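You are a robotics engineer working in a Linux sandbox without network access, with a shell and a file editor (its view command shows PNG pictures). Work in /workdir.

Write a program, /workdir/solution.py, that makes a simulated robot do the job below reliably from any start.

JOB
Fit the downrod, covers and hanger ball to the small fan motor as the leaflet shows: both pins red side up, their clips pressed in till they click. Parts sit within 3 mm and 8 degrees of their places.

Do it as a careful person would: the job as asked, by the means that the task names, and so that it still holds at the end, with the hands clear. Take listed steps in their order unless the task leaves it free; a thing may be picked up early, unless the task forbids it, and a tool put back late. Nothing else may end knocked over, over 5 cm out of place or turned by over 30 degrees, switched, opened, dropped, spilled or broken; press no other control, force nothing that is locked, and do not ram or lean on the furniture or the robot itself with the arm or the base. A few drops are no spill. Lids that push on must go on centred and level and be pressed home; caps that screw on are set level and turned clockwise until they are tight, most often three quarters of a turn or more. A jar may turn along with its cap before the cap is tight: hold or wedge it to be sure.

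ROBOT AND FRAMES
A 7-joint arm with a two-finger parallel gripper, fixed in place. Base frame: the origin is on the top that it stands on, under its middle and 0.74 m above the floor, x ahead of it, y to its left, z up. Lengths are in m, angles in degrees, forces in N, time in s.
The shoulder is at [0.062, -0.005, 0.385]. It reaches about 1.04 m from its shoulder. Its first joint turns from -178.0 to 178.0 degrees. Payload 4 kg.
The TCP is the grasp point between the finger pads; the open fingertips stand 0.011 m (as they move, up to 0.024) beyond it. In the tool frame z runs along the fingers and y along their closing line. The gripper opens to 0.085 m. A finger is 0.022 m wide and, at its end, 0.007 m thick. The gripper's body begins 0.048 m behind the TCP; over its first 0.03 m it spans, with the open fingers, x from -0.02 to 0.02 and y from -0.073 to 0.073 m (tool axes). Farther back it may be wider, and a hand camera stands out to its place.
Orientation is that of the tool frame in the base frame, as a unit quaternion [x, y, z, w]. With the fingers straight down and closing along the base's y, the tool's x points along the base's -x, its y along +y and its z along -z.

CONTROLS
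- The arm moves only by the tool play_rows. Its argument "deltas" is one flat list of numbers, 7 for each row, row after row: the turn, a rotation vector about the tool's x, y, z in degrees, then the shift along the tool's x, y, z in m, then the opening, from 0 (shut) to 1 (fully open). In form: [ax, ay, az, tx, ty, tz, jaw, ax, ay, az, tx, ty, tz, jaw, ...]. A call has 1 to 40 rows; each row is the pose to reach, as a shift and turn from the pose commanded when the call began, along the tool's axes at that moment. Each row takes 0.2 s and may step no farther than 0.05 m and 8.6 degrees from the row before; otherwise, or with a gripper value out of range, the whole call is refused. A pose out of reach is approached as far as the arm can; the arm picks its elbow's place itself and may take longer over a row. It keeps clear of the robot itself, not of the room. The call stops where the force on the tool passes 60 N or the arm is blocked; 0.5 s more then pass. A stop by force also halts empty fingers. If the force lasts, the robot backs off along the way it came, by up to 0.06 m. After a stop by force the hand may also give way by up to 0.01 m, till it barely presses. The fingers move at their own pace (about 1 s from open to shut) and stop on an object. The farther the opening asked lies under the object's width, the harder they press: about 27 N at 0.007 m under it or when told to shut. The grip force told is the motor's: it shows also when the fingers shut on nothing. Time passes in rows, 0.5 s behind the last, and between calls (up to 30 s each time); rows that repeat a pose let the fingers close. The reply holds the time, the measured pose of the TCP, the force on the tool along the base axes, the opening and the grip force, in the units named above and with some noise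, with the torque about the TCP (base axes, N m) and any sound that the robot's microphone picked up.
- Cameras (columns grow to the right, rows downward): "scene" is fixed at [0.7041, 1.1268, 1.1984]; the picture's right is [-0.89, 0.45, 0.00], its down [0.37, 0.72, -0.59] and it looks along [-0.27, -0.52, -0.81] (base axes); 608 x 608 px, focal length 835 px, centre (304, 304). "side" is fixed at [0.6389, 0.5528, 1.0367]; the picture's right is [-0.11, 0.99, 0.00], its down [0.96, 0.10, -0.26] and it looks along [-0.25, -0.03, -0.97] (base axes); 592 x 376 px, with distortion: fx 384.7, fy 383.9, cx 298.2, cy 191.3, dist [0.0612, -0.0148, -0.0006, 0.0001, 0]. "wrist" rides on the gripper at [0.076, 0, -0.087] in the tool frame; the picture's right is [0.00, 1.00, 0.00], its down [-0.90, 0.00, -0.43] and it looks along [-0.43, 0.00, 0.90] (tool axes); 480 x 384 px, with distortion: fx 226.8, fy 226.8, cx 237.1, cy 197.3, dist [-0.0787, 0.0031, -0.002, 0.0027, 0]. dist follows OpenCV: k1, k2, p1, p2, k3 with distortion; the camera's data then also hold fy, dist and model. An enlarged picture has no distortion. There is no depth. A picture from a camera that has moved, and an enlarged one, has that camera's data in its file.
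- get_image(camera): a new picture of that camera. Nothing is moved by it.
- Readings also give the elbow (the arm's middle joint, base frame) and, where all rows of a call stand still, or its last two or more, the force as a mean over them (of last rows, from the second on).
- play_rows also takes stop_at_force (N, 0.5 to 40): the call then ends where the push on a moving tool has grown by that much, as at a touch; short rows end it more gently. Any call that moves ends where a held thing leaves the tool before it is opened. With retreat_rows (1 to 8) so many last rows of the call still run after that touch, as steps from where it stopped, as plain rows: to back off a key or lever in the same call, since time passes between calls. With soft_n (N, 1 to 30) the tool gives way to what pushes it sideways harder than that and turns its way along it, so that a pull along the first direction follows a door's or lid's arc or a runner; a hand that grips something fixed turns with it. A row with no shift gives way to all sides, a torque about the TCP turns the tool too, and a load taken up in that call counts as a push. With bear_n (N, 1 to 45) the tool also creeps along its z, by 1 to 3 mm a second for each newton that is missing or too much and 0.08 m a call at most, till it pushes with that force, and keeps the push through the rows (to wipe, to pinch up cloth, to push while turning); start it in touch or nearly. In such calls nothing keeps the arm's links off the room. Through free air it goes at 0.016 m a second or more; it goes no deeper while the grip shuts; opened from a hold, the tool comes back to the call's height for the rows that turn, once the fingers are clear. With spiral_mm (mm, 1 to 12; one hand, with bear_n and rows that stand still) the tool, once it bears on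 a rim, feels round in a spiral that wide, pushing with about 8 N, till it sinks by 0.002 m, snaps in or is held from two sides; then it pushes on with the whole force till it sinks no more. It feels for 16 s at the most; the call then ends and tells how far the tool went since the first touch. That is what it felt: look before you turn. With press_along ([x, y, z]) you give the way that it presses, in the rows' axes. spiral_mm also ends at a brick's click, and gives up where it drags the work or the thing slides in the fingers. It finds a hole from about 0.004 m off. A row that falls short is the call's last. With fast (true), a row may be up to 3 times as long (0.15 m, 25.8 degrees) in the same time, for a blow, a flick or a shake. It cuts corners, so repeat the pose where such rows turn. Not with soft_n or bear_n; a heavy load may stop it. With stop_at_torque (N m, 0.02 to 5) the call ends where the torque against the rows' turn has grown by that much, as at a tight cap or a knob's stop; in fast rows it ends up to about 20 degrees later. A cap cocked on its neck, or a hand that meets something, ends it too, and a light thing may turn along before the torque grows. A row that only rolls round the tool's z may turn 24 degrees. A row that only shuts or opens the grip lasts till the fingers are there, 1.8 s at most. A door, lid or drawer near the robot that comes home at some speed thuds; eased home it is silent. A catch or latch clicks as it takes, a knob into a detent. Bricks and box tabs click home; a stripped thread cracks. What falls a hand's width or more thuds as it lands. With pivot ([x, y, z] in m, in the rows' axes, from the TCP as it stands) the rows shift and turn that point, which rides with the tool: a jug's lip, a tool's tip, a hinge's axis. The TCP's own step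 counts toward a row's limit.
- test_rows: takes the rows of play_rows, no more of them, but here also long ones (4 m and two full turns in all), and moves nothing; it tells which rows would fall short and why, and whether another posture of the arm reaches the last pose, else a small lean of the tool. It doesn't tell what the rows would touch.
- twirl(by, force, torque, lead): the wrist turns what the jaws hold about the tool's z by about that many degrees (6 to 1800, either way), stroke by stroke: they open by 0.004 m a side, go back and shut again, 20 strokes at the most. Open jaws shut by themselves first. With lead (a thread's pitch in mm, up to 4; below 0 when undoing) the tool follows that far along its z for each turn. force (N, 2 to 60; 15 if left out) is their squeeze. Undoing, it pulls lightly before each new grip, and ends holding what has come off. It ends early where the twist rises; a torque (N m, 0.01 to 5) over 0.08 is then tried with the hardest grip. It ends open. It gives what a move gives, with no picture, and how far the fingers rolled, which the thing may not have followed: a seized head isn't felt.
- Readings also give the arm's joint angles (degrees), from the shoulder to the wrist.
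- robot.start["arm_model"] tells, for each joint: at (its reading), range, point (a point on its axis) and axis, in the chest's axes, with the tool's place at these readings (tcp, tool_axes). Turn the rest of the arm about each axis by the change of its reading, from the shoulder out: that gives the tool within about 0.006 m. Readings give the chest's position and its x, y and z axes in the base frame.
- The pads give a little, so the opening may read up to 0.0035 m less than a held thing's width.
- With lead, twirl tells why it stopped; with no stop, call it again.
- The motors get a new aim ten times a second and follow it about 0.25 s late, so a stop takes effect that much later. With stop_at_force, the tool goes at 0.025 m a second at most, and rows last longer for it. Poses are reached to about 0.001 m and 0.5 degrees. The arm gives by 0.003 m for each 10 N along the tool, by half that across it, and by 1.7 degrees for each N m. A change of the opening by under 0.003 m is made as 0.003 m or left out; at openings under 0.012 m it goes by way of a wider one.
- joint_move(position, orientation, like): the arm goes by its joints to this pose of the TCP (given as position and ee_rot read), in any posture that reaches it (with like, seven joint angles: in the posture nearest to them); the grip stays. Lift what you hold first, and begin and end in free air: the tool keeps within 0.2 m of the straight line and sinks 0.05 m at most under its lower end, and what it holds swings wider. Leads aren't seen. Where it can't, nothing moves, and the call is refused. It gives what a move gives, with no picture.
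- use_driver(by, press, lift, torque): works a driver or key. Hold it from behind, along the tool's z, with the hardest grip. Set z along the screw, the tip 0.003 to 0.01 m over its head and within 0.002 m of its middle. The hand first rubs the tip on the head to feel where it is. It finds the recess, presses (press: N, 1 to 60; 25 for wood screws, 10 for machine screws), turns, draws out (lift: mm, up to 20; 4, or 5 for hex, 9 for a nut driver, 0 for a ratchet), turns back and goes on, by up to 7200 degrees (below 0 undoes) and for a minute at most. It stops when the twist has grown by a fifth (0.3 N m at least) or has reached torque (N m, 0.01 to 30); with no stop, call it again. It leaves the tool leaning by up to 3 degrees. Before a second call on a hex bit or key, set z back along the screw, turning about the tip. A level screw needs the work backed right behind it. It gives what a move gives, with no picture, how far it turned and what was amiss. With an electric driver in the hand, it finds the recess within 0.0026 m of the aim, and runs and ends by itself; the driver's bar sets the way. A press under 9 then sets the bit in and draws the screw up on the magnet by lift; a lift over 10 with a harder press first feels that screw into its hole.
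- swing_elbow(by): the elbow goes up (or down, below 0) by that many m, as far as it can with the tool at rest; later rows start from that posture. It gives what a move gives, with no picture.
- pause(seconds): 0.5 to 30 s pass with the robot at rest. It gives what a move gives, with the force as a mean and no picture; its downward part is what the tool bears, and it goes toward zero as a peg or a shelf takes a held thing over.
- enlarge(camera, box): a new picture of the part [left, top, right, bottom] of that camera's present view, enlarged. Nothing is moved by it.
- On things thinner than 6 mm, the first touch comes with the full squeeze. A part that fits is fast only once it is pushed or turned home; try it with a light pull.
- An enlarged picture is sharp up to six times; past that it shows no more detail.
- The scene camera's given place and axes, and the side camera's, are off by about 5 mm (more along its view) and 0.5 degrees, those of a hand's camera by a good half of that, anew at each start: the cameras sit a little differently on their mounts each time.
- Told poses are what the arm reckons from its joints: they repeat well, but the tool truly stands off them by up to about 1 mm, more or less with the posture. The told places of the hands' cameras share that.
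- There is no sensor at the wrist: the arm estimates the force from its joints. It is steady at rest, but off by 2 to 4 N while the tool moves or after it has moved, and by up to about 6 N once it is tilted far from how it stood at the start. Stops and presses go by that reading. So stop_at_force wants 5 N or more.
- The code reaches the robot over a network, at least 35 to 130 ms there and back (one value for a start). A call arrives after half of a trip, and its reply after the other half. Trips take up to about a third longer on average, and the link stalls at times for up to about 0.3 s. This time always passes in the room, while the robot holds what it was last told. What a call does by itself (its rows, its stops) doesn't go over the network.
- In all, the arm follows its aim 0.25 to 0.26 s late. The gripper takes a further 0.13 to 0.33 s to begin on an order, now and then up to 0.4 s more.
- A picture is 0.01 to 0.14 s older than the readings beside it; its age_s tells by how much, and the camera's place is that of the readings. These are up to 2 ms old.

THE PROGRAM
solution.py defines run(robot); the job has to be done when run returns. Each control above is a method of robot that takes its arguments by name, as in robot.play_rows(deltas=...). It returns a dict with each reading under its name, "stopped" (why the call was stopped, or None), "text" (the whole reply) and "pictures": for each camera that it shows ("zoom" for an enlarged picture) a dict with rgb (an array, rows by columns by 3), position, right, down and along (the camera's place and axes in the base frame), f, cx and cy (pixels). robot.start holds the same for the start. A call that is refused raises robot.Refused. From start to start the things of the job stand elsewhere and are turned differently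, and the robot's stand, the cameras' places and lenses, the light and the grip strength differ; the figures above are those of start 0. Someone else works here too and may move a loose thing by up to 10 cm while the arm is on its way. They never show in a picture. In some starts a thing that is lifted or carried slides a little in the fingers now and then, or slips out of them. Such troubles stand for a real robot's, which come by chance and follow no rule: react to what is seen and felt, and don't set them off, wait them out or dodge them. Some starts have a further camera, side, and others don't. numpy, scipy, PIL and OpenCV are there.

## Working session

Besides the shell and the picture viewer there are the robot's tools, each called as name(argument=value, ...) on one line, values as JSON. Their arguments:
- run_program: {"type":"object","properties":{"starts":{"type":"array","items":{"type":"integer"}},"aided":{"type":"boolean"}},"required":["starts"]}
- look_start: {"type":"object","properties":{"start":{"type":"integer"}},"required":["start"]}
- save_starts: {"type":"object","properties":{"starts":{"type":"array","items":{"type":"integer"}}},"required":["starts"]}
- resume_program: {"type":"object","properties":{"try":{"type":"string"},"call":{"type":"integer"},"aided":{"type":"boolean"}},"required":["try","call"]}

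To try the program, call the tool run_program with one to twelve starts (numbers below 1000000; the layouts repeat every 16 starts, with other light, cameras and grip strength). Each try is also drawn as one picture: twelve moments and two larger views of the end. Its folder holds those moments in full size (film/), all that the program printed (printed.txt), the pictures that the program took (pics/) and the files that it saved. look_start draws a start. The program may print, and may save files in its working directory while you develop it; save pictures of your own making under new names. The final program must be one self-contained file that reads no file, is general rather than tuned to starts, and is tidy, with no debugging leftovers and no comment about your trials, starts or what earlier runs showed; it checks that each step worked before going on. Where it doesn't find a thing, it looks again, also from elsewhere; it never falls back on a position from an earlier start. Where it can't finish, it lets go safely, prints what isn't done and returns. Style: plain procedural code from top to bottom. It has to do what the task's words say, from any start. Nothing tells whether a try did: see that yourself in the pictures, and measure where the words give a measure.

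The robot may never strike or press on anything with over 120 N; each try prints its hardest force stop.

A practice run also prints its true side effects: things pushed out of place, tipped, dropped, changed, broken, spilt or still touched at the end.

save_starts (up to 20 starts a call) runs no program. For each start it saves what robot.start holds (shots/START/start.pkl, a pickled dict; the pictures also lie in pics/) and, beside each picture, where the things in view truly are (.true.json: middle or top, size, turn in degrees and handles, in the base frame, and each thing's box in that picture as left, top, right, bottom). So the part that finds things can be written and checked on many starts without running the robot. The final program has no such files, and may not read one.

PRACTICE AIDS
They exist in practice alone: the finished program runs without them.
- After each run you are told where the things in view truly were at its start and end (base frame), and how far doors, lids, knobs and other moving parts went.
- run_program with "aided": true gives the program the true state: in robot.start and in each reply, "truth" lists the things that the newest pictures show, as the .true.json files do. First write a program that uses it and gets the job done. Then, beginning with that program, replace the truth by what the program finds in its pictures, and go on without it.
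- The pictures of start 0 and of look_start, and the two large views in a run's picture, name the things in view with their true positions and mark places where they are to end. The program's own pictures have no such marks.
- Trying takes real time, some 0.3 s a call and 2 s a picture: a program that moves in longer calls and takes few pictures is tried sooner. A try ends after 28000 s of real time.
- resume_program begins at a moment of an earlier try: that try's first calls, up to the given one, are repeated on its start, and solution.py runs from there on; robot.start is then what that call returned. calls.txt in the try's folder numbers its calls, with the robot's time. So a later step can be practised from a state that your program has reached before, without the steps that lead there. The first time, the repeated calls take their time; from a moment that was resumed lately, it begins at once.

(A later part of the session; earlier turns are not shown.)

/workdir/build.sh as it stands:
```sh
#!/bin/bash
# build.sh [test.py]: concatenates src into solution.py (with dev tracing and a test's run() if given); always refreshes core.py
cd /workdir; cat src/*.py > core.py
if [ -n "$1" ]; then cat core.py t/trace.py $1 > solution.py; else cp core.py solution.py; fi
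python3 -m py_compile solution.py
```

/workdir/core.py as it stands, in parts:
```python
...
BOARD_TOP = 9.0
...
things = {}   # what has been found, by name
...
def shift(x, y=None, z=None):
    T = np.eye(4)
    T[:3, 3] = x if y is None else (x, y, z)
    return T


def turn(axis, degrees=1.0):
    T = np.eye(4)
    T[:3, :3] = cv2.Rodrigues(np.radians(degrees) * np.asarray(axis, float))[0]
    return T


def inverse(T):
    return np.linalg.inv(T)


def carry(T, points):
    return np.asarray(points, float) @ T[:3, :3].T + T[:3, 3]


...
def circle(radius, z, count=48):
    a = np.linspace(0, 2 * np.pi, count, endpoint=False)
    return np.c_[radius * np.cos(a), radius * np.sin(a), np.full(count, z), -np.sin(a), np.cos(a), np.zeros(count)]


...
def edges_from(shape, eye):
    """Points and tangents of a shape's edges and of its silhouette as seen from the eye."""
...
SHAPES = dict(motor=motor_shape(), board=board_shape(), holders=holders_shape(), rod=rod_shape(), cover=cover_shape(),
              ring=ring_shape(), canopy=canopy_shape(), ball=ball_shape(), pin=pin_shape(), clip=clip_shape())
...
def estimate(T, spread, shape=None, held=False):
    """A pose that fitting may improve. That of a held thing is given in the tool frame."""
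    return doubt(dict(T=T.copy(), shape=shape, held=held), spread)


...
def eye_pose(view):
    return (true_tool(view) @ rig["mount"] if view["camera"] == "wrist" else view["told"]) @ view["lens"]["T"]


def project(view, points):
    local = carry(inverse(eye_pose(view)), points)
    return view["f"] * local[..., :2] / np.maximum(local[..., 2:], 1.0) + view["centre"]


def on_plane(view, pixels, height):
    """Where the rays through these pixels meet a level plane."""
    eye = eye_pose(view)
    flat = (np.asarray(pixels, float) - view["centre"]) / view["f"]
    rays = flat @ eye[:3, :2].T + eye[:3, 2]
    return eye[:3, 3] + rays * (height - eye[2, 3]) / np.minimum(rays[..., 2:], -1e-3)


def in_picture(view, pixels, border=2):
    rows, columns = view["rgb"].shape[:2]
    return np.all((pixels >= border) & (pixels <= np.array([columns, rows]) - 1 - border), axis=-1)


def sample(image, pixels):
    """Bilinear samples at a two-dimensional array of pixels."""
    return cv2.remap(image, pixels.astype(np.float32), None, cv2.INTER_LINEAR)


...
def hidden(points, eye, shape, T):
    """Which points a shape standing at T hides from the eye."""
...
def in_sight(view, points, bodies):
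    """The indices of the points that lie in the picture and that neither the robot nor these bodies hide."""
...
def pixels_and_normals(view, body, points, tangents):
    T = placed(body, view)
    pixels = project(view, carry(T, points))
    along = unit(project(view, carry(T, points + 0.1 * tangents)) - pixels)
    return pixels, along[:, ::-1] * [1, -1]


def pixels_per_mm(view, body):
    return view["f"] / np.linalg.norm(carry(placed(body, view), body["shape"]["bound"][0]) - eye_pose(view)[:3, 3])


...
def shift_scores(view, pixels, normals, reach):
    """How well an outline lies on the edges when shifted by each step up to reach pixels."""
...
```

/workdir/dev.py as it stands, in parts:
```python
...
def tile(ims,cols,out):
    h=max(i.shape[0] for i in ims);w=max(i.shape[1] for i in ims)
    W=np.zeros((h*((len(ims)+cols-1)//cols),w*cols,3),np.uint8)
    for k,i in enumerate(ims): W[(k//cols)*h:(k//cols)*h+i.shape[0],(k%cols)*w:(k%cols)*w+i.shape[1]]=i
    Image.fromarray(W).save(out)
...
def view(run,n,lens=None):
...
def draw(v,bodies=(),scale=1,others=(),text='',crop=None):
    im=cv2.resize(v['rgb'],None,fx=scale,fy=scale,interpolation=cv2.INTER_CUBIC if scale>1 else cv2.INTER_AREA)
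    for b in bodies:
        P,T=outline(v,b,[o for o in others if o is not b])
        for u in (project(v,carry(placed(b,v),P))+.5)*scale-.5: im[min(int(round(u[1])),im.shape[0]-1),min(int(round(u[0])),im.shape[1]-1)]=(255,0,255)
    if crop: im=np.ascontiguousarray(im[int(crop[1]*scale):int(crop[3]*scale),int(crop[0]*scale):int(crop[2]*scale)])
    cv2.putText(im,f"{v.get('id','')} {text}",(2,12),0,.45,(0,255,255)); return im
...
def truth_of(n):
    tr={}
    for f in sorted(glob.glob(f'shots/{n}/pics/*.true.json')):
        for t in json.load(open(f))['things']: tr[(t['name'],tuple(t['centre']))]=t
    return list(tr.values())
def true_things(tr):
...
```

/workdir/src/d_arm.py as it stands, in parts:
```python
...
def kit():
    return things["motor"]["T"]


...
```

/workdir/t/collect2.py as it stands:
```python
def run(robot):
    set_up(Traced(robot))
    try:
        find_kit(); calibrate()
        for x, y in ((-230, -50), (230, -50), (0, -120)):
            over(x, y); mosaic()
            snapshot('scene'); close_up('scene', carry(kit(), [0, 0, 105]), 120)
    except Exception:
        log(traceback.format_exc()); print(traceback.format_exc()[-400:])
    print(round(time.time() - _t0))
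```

run_program(starts=[1,3,4,5,7,8,9,10,11,12,14,15])

```text
start 1: the program ran to its end; ended at 71 s after 61 calls; force stops 0; side effects: none; picture: runs/012_start1/film.png
truly, at the start (base frame, m): short downrod middle [0.615, -0.167, 0.085], turned 25.0 degrees; cross pin middle [0.452, -0.389, 0.014], turned 156.0 degrees; coupling cover middle [0.787, -0.363, 0.053], turned -99.0 degrees; trim ring middle [0.28, -0.405, 0.014], turned 96.0 degrees; white canopy middle [0.205, -0.197, 0.035], turned 0.0 degrees; hanger ball middle [0.715, -0.177, 0.035], turned -30.0 degrees; cross pin middle [0.732, -0.257, 0.014], turned 51.0 degrees; spring clip middle [0.235, -0.344, 0.034], turned 0.0 degrees; spring clip middle [0.295, -0.344, 0.034], turned 0.0 degrees; small fan motor middle [0.44, -0.232, 0.066], turned 0.0 degrees; green kit board middle [0.44, -0.262, 0.017], turned 0.0 degrees; downrod leaflet middle [0.454, 0.046, 0.133], turned 5.0 degrees
truly, at the end (base frame, m): short downrod middle [0.615, -0.167, 0.085], turned 25.0 degrees; cross pin middle [0.452, -0.389, 0.014], turned 156.0 degrees; coupling cover middle [0.787, -0.363, 0.053], turned -99.0 degrees; trim ring middle [0.28, -0.405, 0.014], turned 96.0 degrees; white canopy middle [0.205, -0.197, 0.035], turned 0.0 degrees; hanger ball middle [0.715, -0.177, 0.035], turned -30.0 degrees; cross pin middle [0.732, -0.257, 0.014], turned 51.0 degrees; spring clip middle [0.235, -0.344, 0.034], turned 0.0 degrees; spring clip middle [0.295, -0.344, 0.034], turned 0.0 degrees; small fan motor middle [0.44, -0.232, 0.066], turned 0.0 degrees; green kit board middle [0.44, -0.262, 0.017], turned 0.0 degrees; downrod leaflet middle [0.454, 0.046, 0.133], turned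 5.0 degrees
173

start 3: the program ran to its end; ended at 49 s after 46 calls; force stops 0; side effects: none; picture: runs/012_start3/film.png
truly, at the start (base frame, m): short downrod middle [0.553, 0.317, 0.085], turned 70.0 degrees; cross pin middle [0.66, 0.051, 0.005], turned 47.0 degrees; coupling cover middle [0.785, 0.234, 0.053], turned -162.0 degrees; trim ring middle [0.538, -0.064, 0.013], turned 180.0 degrees; white canopy middle [0.306, -0.032, 0.035], turned -25.0 degrees; hanger ball middle [0.631, 0.381, 0.035], turned 15.0 degrees; cross pin middle [0.68, 0.349, 0.014], turned 36.0 degrees; spring clip middle [0.41, -0.076, 0.034], turned 45.0 degrees; spring clip middle [0.452, -0.034, 0.034], turned 45.0 degrees
truly, at the end (base frame, m): short downrod middle [0.553, 0.317, 0.085], turned 70.0 degrees; cross pin middle [0.66, 0.051, 0.005], turned 47.0 degrees; coupling cover middle [0.785, 0.234, 0.053], turned -162.0 degrees; trim ring middle [0.538, -0.064, 0.013], turned 180.0 degrees; white canopy middle [0.306, -0.032, 0.035], turned -25.0 degrees; hanger ball middle [0.631, 0.381, 0.035], turned 15.0 degrees; cross pin middle [0.68, 0.349, 0.014], turned 36.0 degrees; spring clip middle [0.41, -0.076, 0.034], turned 45.0 degrees; spring clip middle [0.452, -0.034, 0.034], turned 45.0 degrees; small fan motor middle [0.475, 0.147, 0.066], turned 45.0 degrees; green kit board middle [0.496, 0.126, 0.017], turned 45.0 degrees; downrod leaflet middle [0.264, 0.308, 0.133], turned 42.0 degrees
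128

start 4: the program ran to its end; ended at 51 s after 46 calls; force stops 0; side effects: none; picture: runs/012_start4/film.png
truly, at the start (base frame, m): short downrod middle [0.588, 0.352, 0.085], turned 70.0 degrees; cross pin middle [0.663, 0.5, 0.014], turned -45.0 degrees; coupling cover middle [0.776, 0.198, 0.053], turned -172.0 degrees; trim ring middle [0.542, -0.068, 0.012], turned -85.0 degrees; white canopy middle [0.332, -0.085, 0.035], turned 135.0 degrees; hanger ball middle [0.666, 0.416, 0.035], turned 15.0 degrees; cross pin middle [0.704, 0.112, 0.013], turned 158.0 degrees; spring clip middle [0.445, -0.041, 0.034], turned 45.0 degrees; small fan motor middle [0.51, 0.183, 0.066], turned 45.0 degrees; green kit board middle [0.532, 0.161, 0.017], turned 45.0 degrees; downrod leaflet middle [0.305, 0.38, 0.133], turned 49.0 degrees
truly, at the end (base frame, m): short downrod middle [0.588, 0.352, 0.085], turned 70.0 degrees; cross pin middle [0.663, 0.5, 0.014], turned -45.0 degrees; coupling cover middle [0.776, 0.198, 0.053], turned -172.0 degrees; trim ring middle [0.542, -0.068, 0.012], turned -85.0 degrees; white canopy middle [0.332, -0.085, 0.035], turned 135.0 degrees; hanger ball middle [0.666, 0.416, 0.035], turned 15.0 degrees; cross pin middle [0.704, 0.112, 0.013], turned 158.0 degrees; small fan motor middle [0.51, 0.183, 0.066], turned 45.0 degrees; green kit board middle [0.532, 0.161, 0.017], turned 45.0 degrees
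129

start 5: the program ran to its end; ended at 52 s after 46 calls; force stops 0; side effects: none; picture: runs/012_start5/film.png
truly, at the start (base frame, m): short downrod middle [0.588, 0.282, 0.085], turned 70.0 degrees; cross pin middle [0.589, 0.347, 0.014], turned 33.0 degrees; coupling cover middle [0.824, 0.292, 0.053], turned 8.0 degrees; trim ring middle [0.232, -0.176, 0.005], turned 54.0 degrees; white canopy middle [0.303, -0.006, 0.035], turned -169.0 degrees; hanger ball middle [0.666, 0.345, 0.035], turned 15.0 degrees; cross pin middle [0.765, 0.092, 0.011], turned 10.0 degrees; spring clip middle [0.445, -0.112, 0.034], turned 45.0 degrees; small fan motor middle [0.511, 0.112, 0.066], turned 45.0 degrees; green kit board middle [0.532, 0.091, 0.017], turned 45.0 degrees; downrod leaflet middle [0.333, 0.325, 0.133], turned 49.0 degrees
truly, at the end (base frame, m): short downrod middle [0.588, 0.282, 0.085], turned 70.0 degrees; cross pin middle [0.589, 0.347, 0.014], turned 33.0 degrees; coupling cover middle [0.824, 0.292, 0.053], turned 8.0 degrees; trim ring middle [0.232, -0.176, 0.005], turned 54.0 degrees; white canopy middle [0.303, -0.006, 0.035], turned -169.0 degrees; hanger ball middle [0.666, 0.345, 0.035], turned 15.0 degrees; cross pin middle [0.765, 0.092, 0.011], turned 10.0 degrees; small fan motor middle [0.511, 0.112, 0.066], turned 45.0 degrees; green kit board middle [0.532, 0.091, 0.017], turned 45.0 degrees; downrod leaflet middle [0.333, 0.325, 0.133], turned 49.0 degrees
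130

start 7: the program ran to its end; ended at 51 s after 46 calls; force stops 0; side effects: none; picture: runs/012_start7/film.png
truly, at the start (base frame, m): short downrod middle [0.217, 0.615, 0.085], turned 115.0 degrees; cross pin middle [0.278, 0.588, 0.014], turned -106.0 degrees; coupling cover middle [0.47, 0.771, 0.051], turned 128.0 degrees; trim ring middle [0.481, 0.341, 0.012], turned -15.0 degrees; white canopy middle [0.318, 0.097, 0.035], turned -140.0 degrees; hanger ball middle [0.227, 0.715, 0.035], turned 60.0 degrees; cross pin middle [0.369, 0.649, 0.014], turned -32.0 degrees; small fan motor middle [0.282, 0.44, 0.066], turned 90.0 degrees; green kit board middle [0.312, 0.44, 0.017], turned 90.0 degrees
truly, at the end (base frame, m): short downrod middle [0.217, 0.615, 0.085], turned 115.0 degrees; cross pin middle [0.278, 0.588, 0.014], turned -106.0 degrees; coupling cover middle [0.47, 0.771, 0.051], turned 128.0 degrees; trim ring middle [0.481, 0.341, 0.012], turned -15.0 degrees; white canopy middle [0.318, 0.097, 0.035], turned -140.0 degrees; hanger ball middle [0.227, 0.715, 0.035], turned 60.0 degrees; cross pin middle [0.369, 0.649, 0.014], turned -32.0 degrees; small fan motor middle [0.282, 0.44, 0.066], turned 90.0 degrees; green kit board middle [0.312, 0.44, 0.017], turned 90.0 degrees
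128

start 8: the program ran to its end; ended at 51 s after 46 calls; force stops 0; side effects: none; picture: runs/012_start8/film.png
truly, at the start (base frame, m): short downrod middle [0.588, 0.352, 0.085], turned 70.0 degrees; cross pin middle [0.858, 0.34, 0.013], turned -85.0 degrees; coupling cover middle [0.714, 0.211, 0.053], turned 40.0 degrees; trim ring middle [0.344, -0.121, 0.014], turned 112.0 degrees; white canopy middle [0.329, 0.07, 0.035], turned -12.0 degrees; hanger ball middle [0.666, 0.416, 0.035], turned 15.0 degrees; cross pin middle [0.814, 0.232, 0.016], turned -45.0 degrees; spring clip middle [0.445, -0.041, 0.034], turned 45.0 degrees
truly, at the end (base frame, m): short downrod middle [0.588, 0.352, 0.085], turned 70.0 degrees; cross pin middle [0.858, 0.34, 0.013], turned -85.0 degrees; coupling cover middle [0.714, 0.211, 0.053], turned 40.0 degrees; trim ring middle [0.344, -0.121, 0.014], turned 112.0 degrees; white canopy middle [0.329, 0.07, 0.035], turned -12.0 degrees; hanger ball middle [0.666, 0.416, 0.035], turned 15.0 degrees; cross pin middle [0.814, 0.232, 0.016], turned -45.0 degrees; spring clip middle [0.445, -0.041, 0.034], turned 45.0 degrees; small fan motor middle [0.51, 0.183, 0.066], turned 45.0 degrees; green kit board middle [0.532, 0.161, 0.017], turned 45.0 degrees; downrod leaflet middle [0.306, 0.363, 0.133], turned 39.0 degrees
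126

start 9: the program ran to its end; ended at 51 s after 46 calls; force stops 0; side effects: none; picture: runs/012_start9/film.png
truly, at the start (base frame, m): short downrod middle [0.588, 0.352, 0.085], turned 70.0 degrees; cross pin middle [0.622, 0.039, 0.014], turned -137.0 degrees; coupling cover middle [0.825, 0.349, 0.053], turned 66.0 degrees; trim ring middle [0.499, -0.078, 0.014], turned 12.0 degrees; white canopy middle [0.339, 0.073, 0.035], turned -35.0 degrees; hanger ball middle [0.666, 0.416, 0.035], turned 15.0 degrees; cross pin middle [0.556, -0.021, 0.012], turned -31.0 degrees; spring clip middle [0.445, -0.041, 0.034], turned 45.0 degrees; spring clip middle [0.487, 0.001, 0.034], turned 45.0 degrees; small fan motor middle [0.511, 0.182, 0.066], turned 45.0 degrees; downrod leaflet middle [0.32, 0.391, 0.133], turned 34.0 degrees; green kit board middle [0.532, 0.161, 0.017], turned 45.0 degrees
truly, at the end (base frame, m): short downrod middle [0.588, 0.352, 0.085], turned 70.0 degrees; cross pin middle [0.622, 0.039, 0.014], turned -137.0 degrees; coupling cover middle [0.825, 0.349, 0.053], turned 66.0 degrees; trim ring middle [0.499, -0.078, 0.014], turned 12.0 degrees; white canopy middle [0.339, 0.073, 0.035], turned -35.0 degrees; hanger ball middle [0.666, 0.416, 0.035], turned 15.0 degrees; cross pin middle [0.556, -0.021, 0.012], turned -31.0 degrees; spring clip middle [0.445, -0.041, 0.034], turned 45.0 degrees; spring clip middle [0.487, 0.001, 0.034], turned 45.0 degrees; small fan motor middle [0.511, 0.182, 0.066], turned 45.0 degrees; green kit board middle [0.532, 0.161, 0.017], turned 45.0 degrees
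132

start 10: the program ran to its end; ended at 57 s after 46 calls; force stops 0; side effects: none; picture: runs/012_start10/film.png
truly, at the start (base frame, m): short downrod middle [0.624, 0.388, 0.085], turned 70.0 degrees; cross pin middle [0.771, 0.169, 0.011], turned -86.0 degrees; coupling cover middle [0.867, 0.318, 0.053], turned -4.0 degrees; trim ring middle [0.561, -0.02, 0.014], turned 142.0 degrees; white canopy middle [0.355, 0.076, 0.035], turned 45.0 degrees; hanger ball middle [0.701, 0.451, 0.035], turned 15.0 degrees; cross pin middle [0.599, 0.072, 0.014], turned -160.0 degrees; spring clip middle [0.48, -0.006, 0.034], turned 45.0 degrees; spring clip middle [0.523, 0.037, 0.034], turned 45.0 degrees; small fan motor middle [0.546, 0.218, 0.066], turned 45.0 degrees
truly, at the end (base frame, m): short downrod middle [0.624, 0.388, 0.085], turned 70.0 degrees; cross pin middle [0.771, 0.169, 0.011], turned -86.0 degrees; coupling cover middle [0.867, 0.318, 0.053], turned -4.0 degrees; trim ring middle [0.561, -0.02, 0.014], turned 142.0 degrees; white canopy middle [0.355, 0.076, 0.035], turned 45.0 degrees; hanger ball middle [0.701, 0.451, 0.035], turned 15.0 degrees; cross pin middle [0.599, 0.072, 0.014], turned -160.0 degrees; spring clip middle [0.48, -0.006, 0.034], turned 45.0 degrees; spring clip middle [0.523, 0.037, 0.034], turned 45.0 degrees; small fan motor middle [0.546, 0.218, 0.066], turned 45.0 degrees; green kit board middle [0.567, 0.197, 0.017], turned 45.0 degrees; downrod leaflet middle [0.348, 0.371, 0.133], turned 44.0 degrees
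148

start 11: the program ran to its end; ended at 52 s after 46 calls; force stops 0; side effects: none; picture: runs/012_start11/film.png
truly, at the start (base frame, m): short downrod middle [0.217, 0.615, 0.085], turned 115.0 degrees; cross pin middle [0.45, 0.42, 0.014], turned 179.0 degrees; coupling cover middle [0.383, 0.773, 0.053], turned -88.0 degrees; trim ring middle [0.468, 0.322, 0.014], turned -14.0 degrees; white canopy middle [0.275, 0.238, 0.035], turned -142.0 degrees; hanger ball middle [0.227, 0.715, 0.035], turned 60.0 degrees; cross pin middle [0.467, 0.536, 0.013], turned -23.0 degrees; spring clip middle [0.394, 0.236, 0.034], turned 90.0 degrees; spring clip middle [0.394, 0.296, 0.034], turned 90.0 degrees; small fan motor middle [0.282, 0.44, 0.066], turned 90.0 degrees; downrod leaflet middle [-0.002, 0.464, 0.133], turned 83.0 degrees; green kit board middle [0.312, 0.44, 0.017], turned 90.0 degrees
truly, at the end (base frame, m): short downrod middle [0.217, 0.615, 0.085], turned 115.0 degrees; cross pin middle [0.45, 0.42, 0.014], turned 179.0 degrees; coupling cover middle [0.383, 0.773, 0.053], turned -88.0 degrees; trim ring middle [0.468, 0.322, 0.014], turned -14.0 degrees; white canopy middle [0.275, 0.238, 0.035], turned -142.0 degrees; hanger ball middle [0.227, 0.715, 0.035], turned 60.0 degrees; cross pin middle [0.467, 0.536, 0.013], turned -23.0 degrees; spring clip middle [0.394, 0.236, 0.034], turned 90.0 degrees; spring clip middle [0.394, 0.296, 0.034], turned 90.0 degrees; small fan motor middle [0.282, 0.44, 0.066], turned 90.0 degrees; green kit board middle [0.312, 0.44, 0.017], turned 90.0 degrees
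135

start 12: the program ran to its end; ended at 52 s after 46 calls; force stops 0; side effects: none; picture: runs/012_start12/film.png
truly, at the start (base frame, m): short downrod middle [0.402, 0.143, 0.085], turned -110.0 degrees; cross pin middle [0.404, 0.088, 0.014], turned -35.0 degrees; coupling cover middle [0.269, 0.34, 0.053], turned 136.0 degrees; trim ring middle [0.33, 0.441, 0.012], turned 18.0 degrees; white canopy middle [0.658, 0.407, 0.035], turned 48.0 degrees; hanger ball middle [0.324, 0.079, 0.035], turned -165.0 degrees; cross pin middle [0.423, 0.448, 0.014], turned -139.0 degrees; spring clip middle [0.545, 0.536, 0.034], turned -135.0 degrees; spring clip middle [0.503, 0.494, 0.034], turned -135.0 degrees; downrod leaflet middle [0.653, 0.105, 0.133], turned -130.0 degrees; small fan motor middle [0.479, 0.313, 0.066], turned -135.0 degrees; green kit board middle [0.458, 0.334, 0.017], turned -135.0 degrees
truly, at the end (base frame, m): short downrod middle [0.402, 0.143, 0.085], turned -110.0 degrees; cross pin middle [0.404, 0.088, 0.014], turned -35.0 degrees; coupling cover middle [0.269, 0.34, 0.053], turned 136.0 degrees; trim ring middle [0.33, 0.441, 0.012], turned 18.0 degrees; white canopy middle [0.658, 0.407, 0.035], turned 48.0 degrees; hanger ball middle [0.324, 0.079, 0.035], turned -165.0 degrees; cross pin middle [0.423, 0.448, 0.014], turned -139.0 degrees; spring clip middle [0.545, 0.536, 0.034], turned -135.0 degrees; spring clip middle [0.503, 0.494, 0.034], turned -135.0 degrees; small fan motor middle [0.479, 0.313, 0.066], turned -135.0 degrees; green kit board middle [0.458, 0.334, 0.017], turned -135.0 degrees
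139

start 14: the program ran to its end; ended at 50 s after 46 calls; force stops 0; side effects: none; picture: runs/012_start14/film.png
truly, at the start (base frame, m): short downrod middle [0.615, -0.217, 0.085], turned 25.0 degrees; cross pin middle [0.703, -0.476, 0.01], turned 137.0 degrees; coupling cover middle [0.737, -0.385, 0.053], turned -76.0 degrees; trim ring middle [0.234, -0.46, 0.014], turned -5.0 degrees; white canopy middle [0.234, -0.239, 0.035], turned 98.0 degrees; hanger ball middle [0.715, -0.227, 0.035], turned -30.0 degrees; cross pin middle [0.516, -0.415, 0.014], turned -2.0 degrees; spring clip middle [0.235, -0.394, 0.034], turned 0.0 degrees; spring clip middle [0.295, -0.394, 0.034], turned 0.0 degrees; downrod leaflet middle [0.469, -0.011, 0.133], turned -3.0 degrees; small fan motor middle [0.44, -0.282, 0.066], turned 0.0 degrees; green kit board middle [0.44, -0.312, 0.017], turned 0.0 degrees
truly, at the end (base frame, m): short downrod middle [0.615, -0.217, 0.085], turned 25.0 degrees; cross pin middle [0.703, -0.476, 0.01], turned 137.0 degrees; coupling cover middle [0.737, -0.385, 0.053], turned -76.0 degrees; trim ring middle [0.234, -0.46, 0.014], turned -5.0 degrees; white canopy middle [0.234, -0.239, 0.035], turned 98.0 degrees; hanger ball middle [0.715, -0.227, 0.035], turned -30.0 degrees; cross pin middle [0.516, -0.415, 0.014], turned -2.0 degrees; spring clip middle [0.235, -0.394, 0.034], turned 0.0 degrees; spring clip middle [0.295, -0.394, 0.034], turned 0.0 degrees; small fan motor middle [0.44, -0.282, 0.066], turned 0.0 degrees; green kit board middle [0.44, -0.312, 0.017], turned 0.0 degrees; downrod leaflet middle [0.469, -0.011, 0.133], turned -3.0 degrees
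133

start 15: the program ran to its end; ended at 52 s after 46 calls; force stops 0; side effects: none; picture: runs/012_start15/film.png
truly, at the start (base frame, m): short downrod middle [0.217, 0.615, 0.085], turned 115.0 degrees; cross pin middle [0.479, 0.691, 0.01], turned 155.0 degrees; coupling cover middle [0.455, 0.435, 0.053], turned 102.0 degrees; trim ring middle [0.237, 0.222, 0.014], turned 110.0 degrees; white canopy middle [0.278, 0.088, 0.035], turned 89.0 degrees; hanger ball middle [0.227, 0.715, 0.035], turned 60.0 degrees; cross pin middle [0.39, 0.697, 0.014], turned 2.0 degrees; spring clip middle [0.394, 0.236, 0.034], turned 90.0 degrees; spring clip middle [0.394, 0.296, 0.034], turned 90.0 degrees; downrod leaflet middle [0.02, 0.475, 0.133], turned 93.0 degrees; small fan motor middle [0.282, 0.44, 0.066], turned 90.0 degrees; green kit board middle [0.312, 0.44, 0.017], turned 90.0 degrees
truly, at the end (base frame, m): short downrod middle [0.217, 0.615, 0.085], turned 115.0 degrees; cross pin middle [0.479, 0.691, 0.01], turned 155.0 degrees; coupling cover middle [0.455, 0.435, 0.053], turned 102.0 degrees; trim ring middle [0.237, 0.222, 0.014], turned 110.0 degrees; white canopy middle [0.278, 0.088, 0.035], turned 89.0 degrees; hanger ball middle [0.227, 0.715, 0.035], turned 60.0 degrees; cross pin middle [0.39, 0.697, 0.014], turned 2.0 degrees; spring clip middle [0.394, 0.236, 0.034], turned 90.0 degrees; spring clip middle [0.394, 0.296, 0.034], turned 90.0 degrees; small fan motor middle [0.282, 0.44, 0.066], turned 90.0 degrees; green kit board middle [0.312, 0.44, 0.017], turned 90.0 degrees; downrod leaflet middle [0.02, 0.475, 0.133], turned 93.0 degrees
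126
```

```bash
cd /workdir; grep -h "^board\|^calib\|Trouble\|REFUSED" runs/012_start*/log.txt
```

```text
board 0.960282552813507 [-11.6  -2.1   0.1] [-0.3  0.  -0. ]
calibrate [0.9 0.9 1.  1.  1. ] [-0.2  0.2  1. ] [-0.1 -0.1  0.4] [2.6 0.4 0.2] [0. 0. 0.]
  REFUSED joint_move it found no way there; nothing moved [-64. -10.  -1. 126.  -0.  54.   1.]
  REFUSED joint_move it found no way there; nothing moved [-64. -10.  -1. 126.  -0.  54.   1.]
  REFUSED joint_move it found no way there; nothing moved [-64. -10.  -1. 126.  -0.  54.   1.]
  REFUSED joint_move it found no way there; nothing moved [-64. -10.  -1. 126.  -0.  54.   1.]
  REFUSED joint_move it found no way there; nothing moved [-64. -10.  -1. 126.  -0.  54.   1.]
  REFUSED joint_move it found no way there; nothing moved [-64. -10.  -1. 126.  -0.  54.   1.]
  REFUSED joint_move it found no way there; nothing moved [-64. -10.  -1. 126.  -0.  54.   1.]
  REFUSED joint_move it found no way there; nothing moved [-64. -10.  -1. 126.  -0.  54.   1.]
board 0.9454821222303748 [14.4  7.4  0.3] [ 0.4 -0.  -0. ]
calibrate [0.9 0.9 0.9 1.  0.9] [-1.5  0.1  1.9] [ 0.1 -0.2  0.2] [-0.2  3.3 -0. ] [-0.2 -0.   0. ]
board 0.7184093749379784 [-7.9  0.   0.2] [-0.1  0.  -0. ]
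calibrate [0.9 0.9 0.9 1.  1. ] [ 1.1 -0.   6.4] [-0.1 -0.1  0.5] [ 5.7 -1.8  0.1] [ 0. -0.  0.]
board 0.8688877339147214 [-5.1 -5.5 -0.2] [ 0. -0.  0.]
calibrate [0.9 0.8 0.9 0.9 0.9] [3.5 2.8 0.2] [0.  0.  0.5] [1.5 4.6 0.1] [-0.  0.  0.]
board 0.9206296769527017 [-3.5 -6.9 -0.7] [-0.3 -0.   0. ]
calibrate [0.9 1.  1.  0.9 0.9] [-0.   1.8 -3.4] [-0.  -0.1  0.2] [-4.3  2.2  0.3] [ 0.1 -0.   0. ]
board 0.8862151860421763 [11.5  0.7 -0.5] [-0.1 -0.   0. ]
calibrate [1.  1.  0.9 1.  1. ] [ 2.2 -0.2 -1.9] [0.1 0.1 0.3] [-1.3 -3.2  0.1] [0. 0. 0.]
board 0.9522010317395804 [-1.   7.4 -0.2] [-0.4 -0.   0. ]
calibrate [1.  0.9 0.9 1.  0.9] [-1.4 -1.5 -1.2] [-0.1  0.1  0.4] [ 3.5 -1.2  0.1] [0.2 0.  0. ]
board 0.5089734755648985 [ 8.   2.6 -0.3] [-1.1 -0.   0. ]
calibrate [0.9 0.9 0.8 1.  0.9] [-1.   1.3 -9.6] [ 0.1 -0.1  0.2] [-6.3  2.1  0.2] [ 0.6 -0.   0. ]
board 0.9145230677030582 [9.5 0.6 0.5] [ 0.3  0.  -0. ]
calibrate [0.9 0.9 0.9 0.9 0.9] [-1.8  1.   5. ] [ 0.1 -0.1  0.4] [ 5.3  2.2 -0.1] [-0.3  0.   0. ]
board 0.9248894449222876 [19.2 -2.4  0.2] [ 0.2 -0.  -0. ]
calibrate [0.9 0.9 0.9 1.  1. ] [2.2 3.3 3.9] [ 0.1 -0.1  0.2] [-3.3  0.9 -0. ] [-0.1 -0.   0. ]
board 0.973243394233391 [-11.5   5.4  -0.3] [-0.  0.  0.]
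calibrate [0.9 0.9 0.9 0.9 0.7] [ 0.5 -2.2 -1.3] [-0.  -0.2  0.4] [ 4.1 -0.7  0.1] [ 0.1 -0.   0. ]
board 0.9418487906990693 [ 2.1 -5.5  0.4] [-0. -0. -0.]
calibrate [0.9 0.8 0.9 1.  1. ] [-3.7  0.3  3.6] [-0.   0.1  0.1] [-0.7  3.  -0.1] [-0.1 -0.   0. ]
```

```bash
cd /workdir; sed -n '/^calibrate/,$p' runs/012_start1/log.txt | cut -c1-170 | head -32; rm -f v/a.png; python3 - <<'EOF'
from dev import *
ims=[]
for s,n in ((1,12),(3,12),(8,12),(12,12),(14,12),(9,12)):
    v=view(f'012_start{s}',n); v['id']=s; ims.append(draw(v,scale=0.62)); print(v['rgb'].shape,v['f'],v['grain'])
tile(ims,3,'v/a.png')
EOF
```

```text
calibrate [0.9 0.9 1.  1.  1. ] [-0.2  0.2  1. ] [-0.1 -0.1  0.4] [2.6 0.4 0.2] [0. 0. 0.]
 #22 play_  t 36.0 [ -2.7  -0.8 184.7] [  48.8    0.1 -180. ] F [ 0.3 -0.9 -0.9] w 84.8  {'mean force': [0.31, -0.9, -0.85]} 
  REFUSED joint_move it found no way there; nothing moved [-64. -10.  -1. 126.  -0.  54.   1.]
 #23 joint  t 38.3 [-158.   -41.6  280.5] [ -4.5   5.4 173.5] F [ 0.5 -1.1 -0.1] w 84.8   [-61  16 -21 115  18  52  24]
  REFUSED joint_move it found no way there; nothing moved [-64. -10.  -1. 126.  -0.  54.   1.]
  REFUSED joint_move it found no way there; nothing moved [-64. -10.  -1. 126.  -0.  54.   1.]
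 #24 joint  t 40.0 [-216.9  -28.9  323.2] [-33.   -2.  172.6] F [ 1.3 -0.5 -0.1] w 84.8   [-66   3 -15 121   9  52  12]
  REFUSED joint_move it found no way there; nothing moved [-64. -10.  -1. 126.  -0.  54.   1.]
  REFUSED joint_move it found no way there; nothing moved [-64. -10.  -1. 126.  -0.  54.   1.]
 #25 joint  t 41.4 [-239.6  -16.9  340.3] [-47.4  -6.4 175. ] F [ 0.4 -1.  -0.8] w 84.8   [-69  -3 -12 123   4  53   7]
  REFUSED joint_move it found no way there; nothing moved [-64. -10.  -1. 126.  -0.  54.   1.]
  REFUSED joint_move it found no way there; nothing moved [-64. -10.  -1. 126.  -0.  54.   1.]
 #26 joint  t 42.5 [-248.3  -10.2  347.7] [-54.4  -8.2 177. ] F [-0.2 -1.1 -0.8] w 84.8   [-70  -6 -10 124   1  53   5]
  REFUSED joint_move it found no way there; nothing moved [-64. -10.  -1. 126.  -0.  54.   1.]
 #27 play_  t 44.0 [-238.8  -16.7  340.2] [-47.6  -6.  175. ] F [-1.4 -0.2  0.1] w 84.8   
 #28 joint  t 48.3 [-199.5 -223.3  561.3] [-29.2 -62.2 140.3] F [-0.6  0.1 -0.1] w 84.8   [-104  -14  -31  124   67   -4  -54]
 #29 joint  t 53.2 [-255.6   -3.   353.8] [-61.9 -10.2 179.8] F [ 1.  -1.9  0. ] w 84.8   [-148  -26  -56  125  150  -64 -137]
 #30 pause {'seconds': 0.6} t 54.4 [-255.3   -3.1  353.9] [-61.9 -10.2 179.8] F [ 0.9 -2.   0. ] w 84.8  {'mean force': [0.95, -1.99, 0.06]} 
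 #31 enlarge wrist
 #32 enlarge wrist
 #33 enlarge wrist
 #34 enlarge wrist
   view 9 wrist
 #35 get_image scene
   view 10 scene
 #36 enlarge scene
   view 11 scene
 #37 joint  t 60.2 [ -61.9 -332.3  699. ] [-36.2 -79.3 156.6] F [-1.3  0.2  0.9] w 84.8   [-86   6 -27  95  82   2 -75]
 #38 joint  t 65.1 [181.6 -26.5 353.9] [ -24.7  -10.1 -180. ] F [-0.2 -0.9 -1. ] w 84.8   [-25  37   0  64   0  69   0]
 #39 pause {'seconds': 0.6} t 66.2 [181.5 -27.  354.3] [ -24.9  -10.1 -179.9] F [-0.2 -0.9 -1. ] w 84.8  {'mean force': [-0.21, -0.94, -1.04]} 
 #40 enlarge wrist
 #41 enlarge wrist
(719, 907, 3) 473.4 0.06794299930334091
(719, 907, 3) 473.4 0.06641047541052103
(719, 907, 3) 473.4 0.11240183375775814
(719, 907, 3) 473.4 0.10531741194427013
(719, 907, 3) 473.4 0.0928646232932806
(719, 907, 3) 473.4 0.11186867952346802
```

View /workdir/v/a.png

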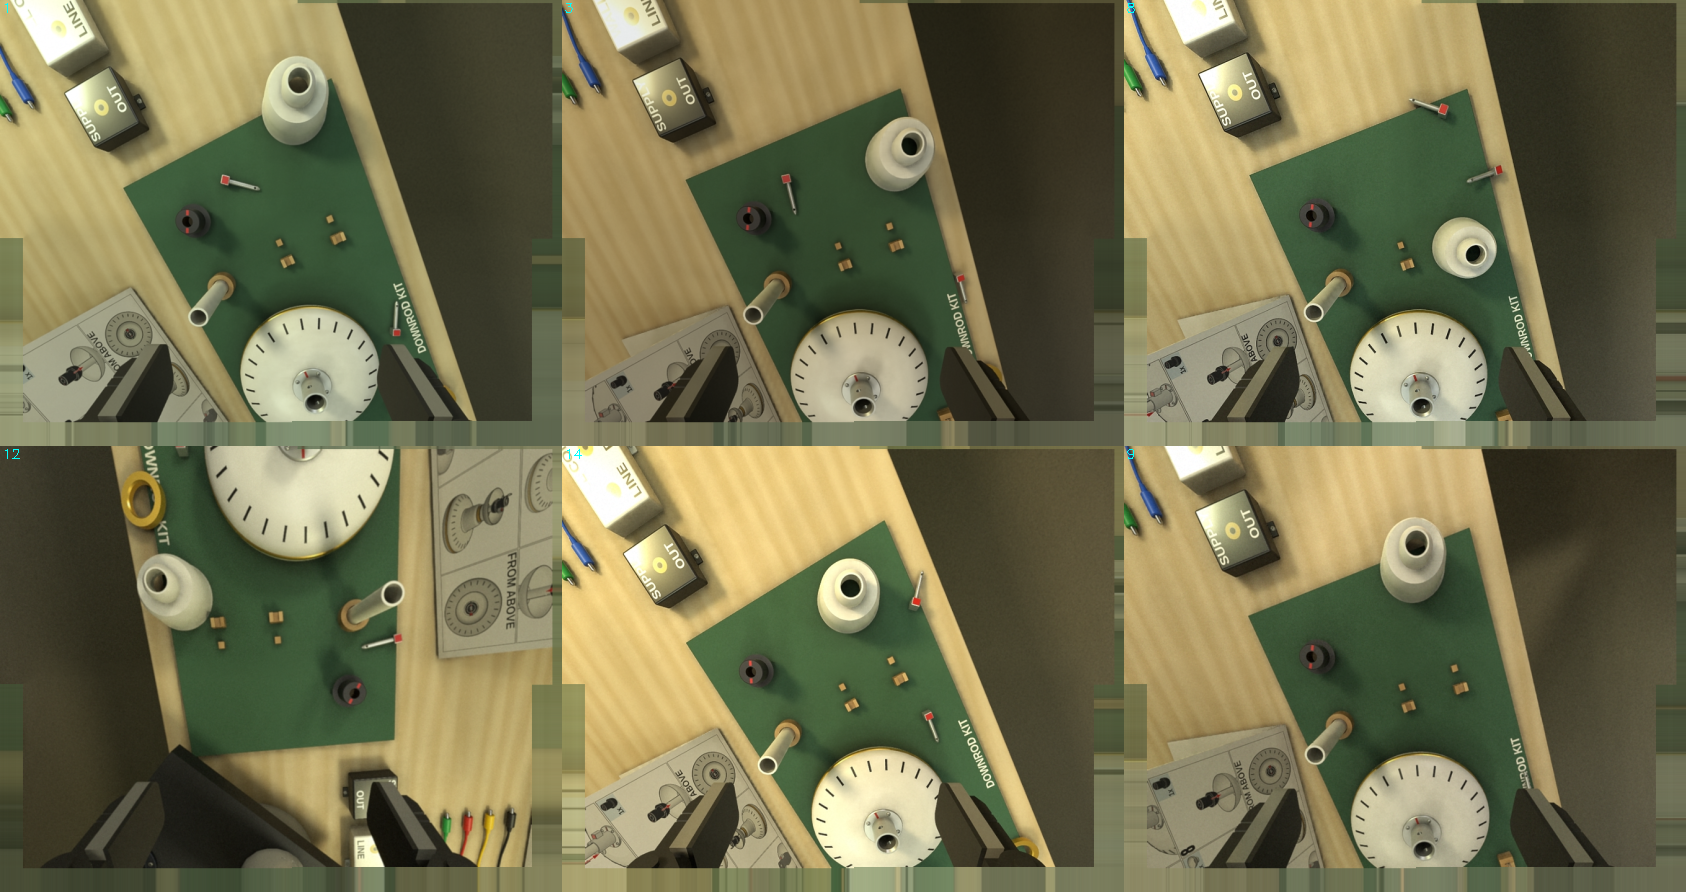

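```bash
cd /workdir && cat > src/h_find.py <<'EOF'


# ---------------------------------------------------------------- finding the parts

def attitudes(part):
    """How a part may rest on a level top, before it is turned about the vertical."""
    if part == "pin":
        return [shift(16, 0, 6.9) @ turn(Y, -6.5)], range(0, 360, 10)
    return [np.eye(4)], (0,)


def scan(view, part, spots, reach):
    """Slides the part's outline over the picture, up to reach mm from each spot. Returns poses, the likeliest first."""
    shape, eye, found = SHAPES[part], eye_pose(view)[:3, 3], []
    rests, yaws = attitudes(part)
    for spot, rest, yaw in product(spots, rests, yaws):
        body = dict(T=shift(spot) @ turn(Z, yaw) @ rest, shape=shape, held=False)
        points, tangents = edges_from(shape, carry(inverse(body["T"]), eye))
        chosen = np.linspace(0, len(points) - 1, 130).astype(int)
        chosen = chosen[~hidden(carry(body["T"], points[chosen]), eye, shape, body["T"])]
        steps = int(reach * pixels_per_mm(view, body))
        scores = shift_scores(view, *pixels_and_normals(view, body, points[chosen], tangents[chosen]), steps)
        _, score, _, jump = cv2.minMaxLoc(scores)
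        middle = carry(body["T"], shape["bound"][0])
        found.append((score, shift(on_plane(view, project(view, middle) + jump - steps, middle[2]) - middle) @ body["T"]))
    return sorted(found, key=lambda pair: -pair[0])


def sweep(view, part):
    """Scans all of the board and the table round it that the view shows."""
    height = np.ptp(carry(attitudes(part)[0][0], SHAPES[part]["skin"])[:, 2])
    pitch = np.clip(2600 / height, 25, 130)
    spots = [(x, y, BOARD_TOP) for x in np.arange(-450, 450, pitch) + pitch / 2 for y in np.arange(-225, 165, pitch) + pitch / 2]
    spots = carry(kit(), spots)
    return scan(view, part, spots[in_picture(view, project(view, spots), -pitch / 3)], 0.6 * pitch)
EOF
./build.sh t/collect2.py
cat > t/scan1.py <<'EOF'
from dev import *
import sys,time
for s in sys.argv[1:]:
    run=f'012_start{s}'; tt=true_things(truth_of(int(s))); out={}
    for n in (9,12,15):
        v=view(run,n); things.clear(); things['motor']=estimate(v['things']['motor'][0],[1]*6,SHAPES['motor'])
        for part in ('pin','ring','cover','canopy','ball'):
            t=time.time(); f=sweep(v,part); dt=time.time()-t
            true=[carry(b['T'],b['shape']['bound'][0]) for k,b in tt.items() if k.startswith(part)]
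            kept=[]
            for sc,T in f:
                m=carry(T,SHAPES[part]['bound'][0])
                if all(np.linalg.norm(m-k[1])>20 for k in kept): kept.append((sc,m,min(np.linalg.norm((m-p)[:2]) for p in true)))
                if len(kept)>=4: break
            out.setdefault(part,[]).append(' '.join('%.0f%s'%(100*sc,'*' if d<12 else '') for sc,m,d in kept)+' (%.1fs)'%dt)
    print('==',s)
    for k,o in out.items(): print('  %-7s'%k,' | '.join('%-24s'%x for x in o))
EOF
python3 -m t.scan1 1 3 4 5 7
```

```text
== 1
  pin     61* 51 50 48 (1.7s)      | 66* 58* 51 50 (1.8s)     | 66* 58* 52 50 (2.0s)    
  ring    78* 68 47 32 (0.0s)      | 49 49 45 37 (0.0s)       | 79* 55 52 39 (0.0s)     
  cover   37 37 34 27 (0.5s)       | 64* 41 33 32 (0.6s)      | 45 45 31 29 (0.7s)      
  canopy  81* 33 31 28 (0.2s)      | 31 31 28 27 (0.2s)       | 66* 44 34 28 (0.2s)     
  ball    46 45 39 37 (0.2s)       | 47* 44 43 38 (0.2s)      | 54* 44 39 35 (0.2s)     
== 3
  pin     50 48 48 47 (1.6s)       | 61* 54* 54 50 (1.7s)     | 59* 55 51 51* (2.0s)    
  ring    58* 57 44 31 (0.0s)      | 58 46 43 41 (0.0s)       | 67* 54 53 41 (0.1s)     
  cover   36 30 29 28 (0.5s)       | 71* 40 35 30 (0.6s)      | 44 39 31 30 (0.7s)      
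  canopy  75* 28 26 25 (0.2s)      | 35 30 29 28 (0.2s)       | 70* 45 30 28 (0.2s)     
  ball    44 39 32 30 (0.2s)       | 58* 45 39 36 (0.2s)      | 61* 47 40 35 (0.2s)     
== 4
  pin     49 47 46 45 (1.6s)       | 61* 58* 48 46 (1.8s)     | 57* 51 49 49 (2.0s)     
  ring    67 61* 45 25 (0.0s)      | 56 44 40 38 (0.0s)       | 66* 60 52 41 (0.1s)     
  cover   37 34 31 25 (0.5s)       | 71* 41 32 30 (0.6s)      | 57* 41 33 32 (0.7s)     
  canopy  80* 26 25 25 (0.2s)      | 34 30 28 28 (0.2s)       | 50* 43 29 28 (0.2s)     
  ball    38 37 36 30 (0.2s)       | 52* 46 38 36 (0.2s)      | 61* 46 40 36 (0.2s)     
== 5
  pin     47 47 45 45 (1.7s)       | 62* 49 48* 47 (1.9s)     | 54* 48 47 47 (2.1s)     
  ring    71* 59 44 24 (0.0s)      | 44 42 38 35 (0.0s)       | 53 46 36 33 (0.1s)      
  cover   36 32 30 26 (0.5s)       | 61* 39 33 32 (0.6s)      | 42 30 27 27 (0.7s)      
  canopy  79* 36 27 24 (0.2s)      | 30 29 25 25 (0.2s)       | 64* 43 27 23 (0.2s)     
  ball    41 36 35 29 (0.2s)       | 50* 38 36 35 (0.2s)      | 60* 43 32 30 (0.3s)     
== 7
  pin     51 48 47 46 (1.6s)       | 56* 55* 51 50 (1.9s)     | 54* 53 52 51 (1.7s)     
  ring    64 63* 45 29 (0.0s)      | 46 45 40 39 (0.0s)       | 70* 51 50 39 (0.0s)     
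  cover   37 36 27 27 (0.6s)       | 47* 42 32 32 (0.6s)      | 43 38 31 30 (0.5s)      
  canopy  71* 28 27 25 (0.2s)      | 33 29 28 27 (0.2s)       | 45* 44 30 29 (0.2s)     
  ball    43 38 33 33 (0.2s)       | 45* 41 40 39 (0.2s)      | 55* 45 45 38 (0.2s)     
```

```bash
cd /workdir && cat > t/col1.py <<'EOF'
from dev import *
import sys,time
probes=dict(red=('pin',[(5.5,0,7),(3,2,7),(8,-2,7)]),shank=('pin',[(x,0,2) for x in (-8,-14,-20,-26,-32)]),ring=('ring',circle(25,10,8)[:,:3]),cover=('cover',circle(26,62,8)[:,:3]),
  canopy=('canopy',circle(47,31,8)[:,:3]),ball=('ball',circle(11,51,6)[[1,2,4,5],:3]),rod=('rod',[(0,0,z) for z in (60,90,120)]),motor=('motor',circle(50,81,8)[:,:3]),board=('motor',[(x,y,9) for x in (-130,130) for y in (-80,0,110)]),table=('motor',[(x,-208,0) for x in range(-300,301,60)]))
res={k:[] for k in probes}
for s in (1,3,4,5,7,8,9,10,11,12,14,15):
    run=f'012_start{s}'; tt=true_things(truth_of(int(s)))
    for n in (9,12,15,10):
        v=view(run,n)
        for k,(part,P) in probes.items():
            for name,b in tt.items():
                if name.startswith(part):
                    W=carry(b['T'],P); i=in_sight(v,W,[x for m,x in tt.items() if m!=name and m not in('board','holders')])
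                    if len(i)>=len(W)*.6 and (n!=10 or part!='pin'):
                        if v['camera']=='scene': continue
                        c=np.median(sample(v['rgb'],project(v,W[i])[None])[0].astype(float)+3,axis=0); res[k].append([c[1],c[0]/c[1],c[1]/c[2]])
for k,r in res.items():
    r=np.array(r); print('%-7s'%k,len(r),'g',np.percentile(r[:,0],[0,10,50,90,100]),'r/g',np.percentile(r[:,1],[0,10,50,90,100]),'g/b',np.percentile(r[:,2],[0,10,50,90,100]))
EOF
python3 -m t.col1
```

```text
red     48 g [ 39.   46.   63.5  96.6 161. ] r/g [1.11 1.91 2.82 3.57 4.45] g/b [1.11 1.18 1.27 1.36 1.6 ]
shank   48 g [ 46.  100.5 145.5 214.  230. ] r/g [0.87 0.95 1.01 1.05 1.12] g/b [1.09 1.12 1.19 1.32 1.48]
ring    25 g [ 86.  112.2 152.  184.7 237. ] r/g [1.01 1.18 1.23 1.28 1.29] g/b [1.32 2.39 2.69 3.   3.13]
cover   17 g [172.5 183.6 196.  223.8 242. ] r/g [0.99 1.01 1.04 1.05 1.06] g/b [1.15 1.16 1.22 1.23 1.24]
canopy  24 g [122.   148.9  180.25 201.35 218.5 ] r/g [0.97 0.98 1.02 1.05 1.06] g/b [1.13 1.15 1.2  1.23 1.59]
ball    24 g [ 56.    60.75  80.   108.4  118.  ] r/g [0.96 1.   1.04 1.06 1.07] g/b [1.08 1.12 1.2  1.3  1.36]
rod     23 g [ 87.   93.  120.  140.8 151. ] r/g [0.97 0.99 1.03 1.06 1.41] g/b [1.2  1.23 1.28 1.4  1.48]
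motor   35 g [187.5 200.  216.  241.8 254. ] r/g [0.98 0.99 1.03 1.05 1.06] g/b [1.13 1.14 1.19 1.21 1.23]
board   35 g [ 72.   74.   81.   91.7 104. ] r/g [0.67 0.68 0.72 0.74 0.75] g/b [1.43 1.46 1.54 1.6  1.62]
table   20 g [143.   144.9  161.75 186.05 197.  ] r/g [1.06 1.09 1.13 1.15 1.16] g/b [1.39 1.42 1.49 1.51 1.55]
```

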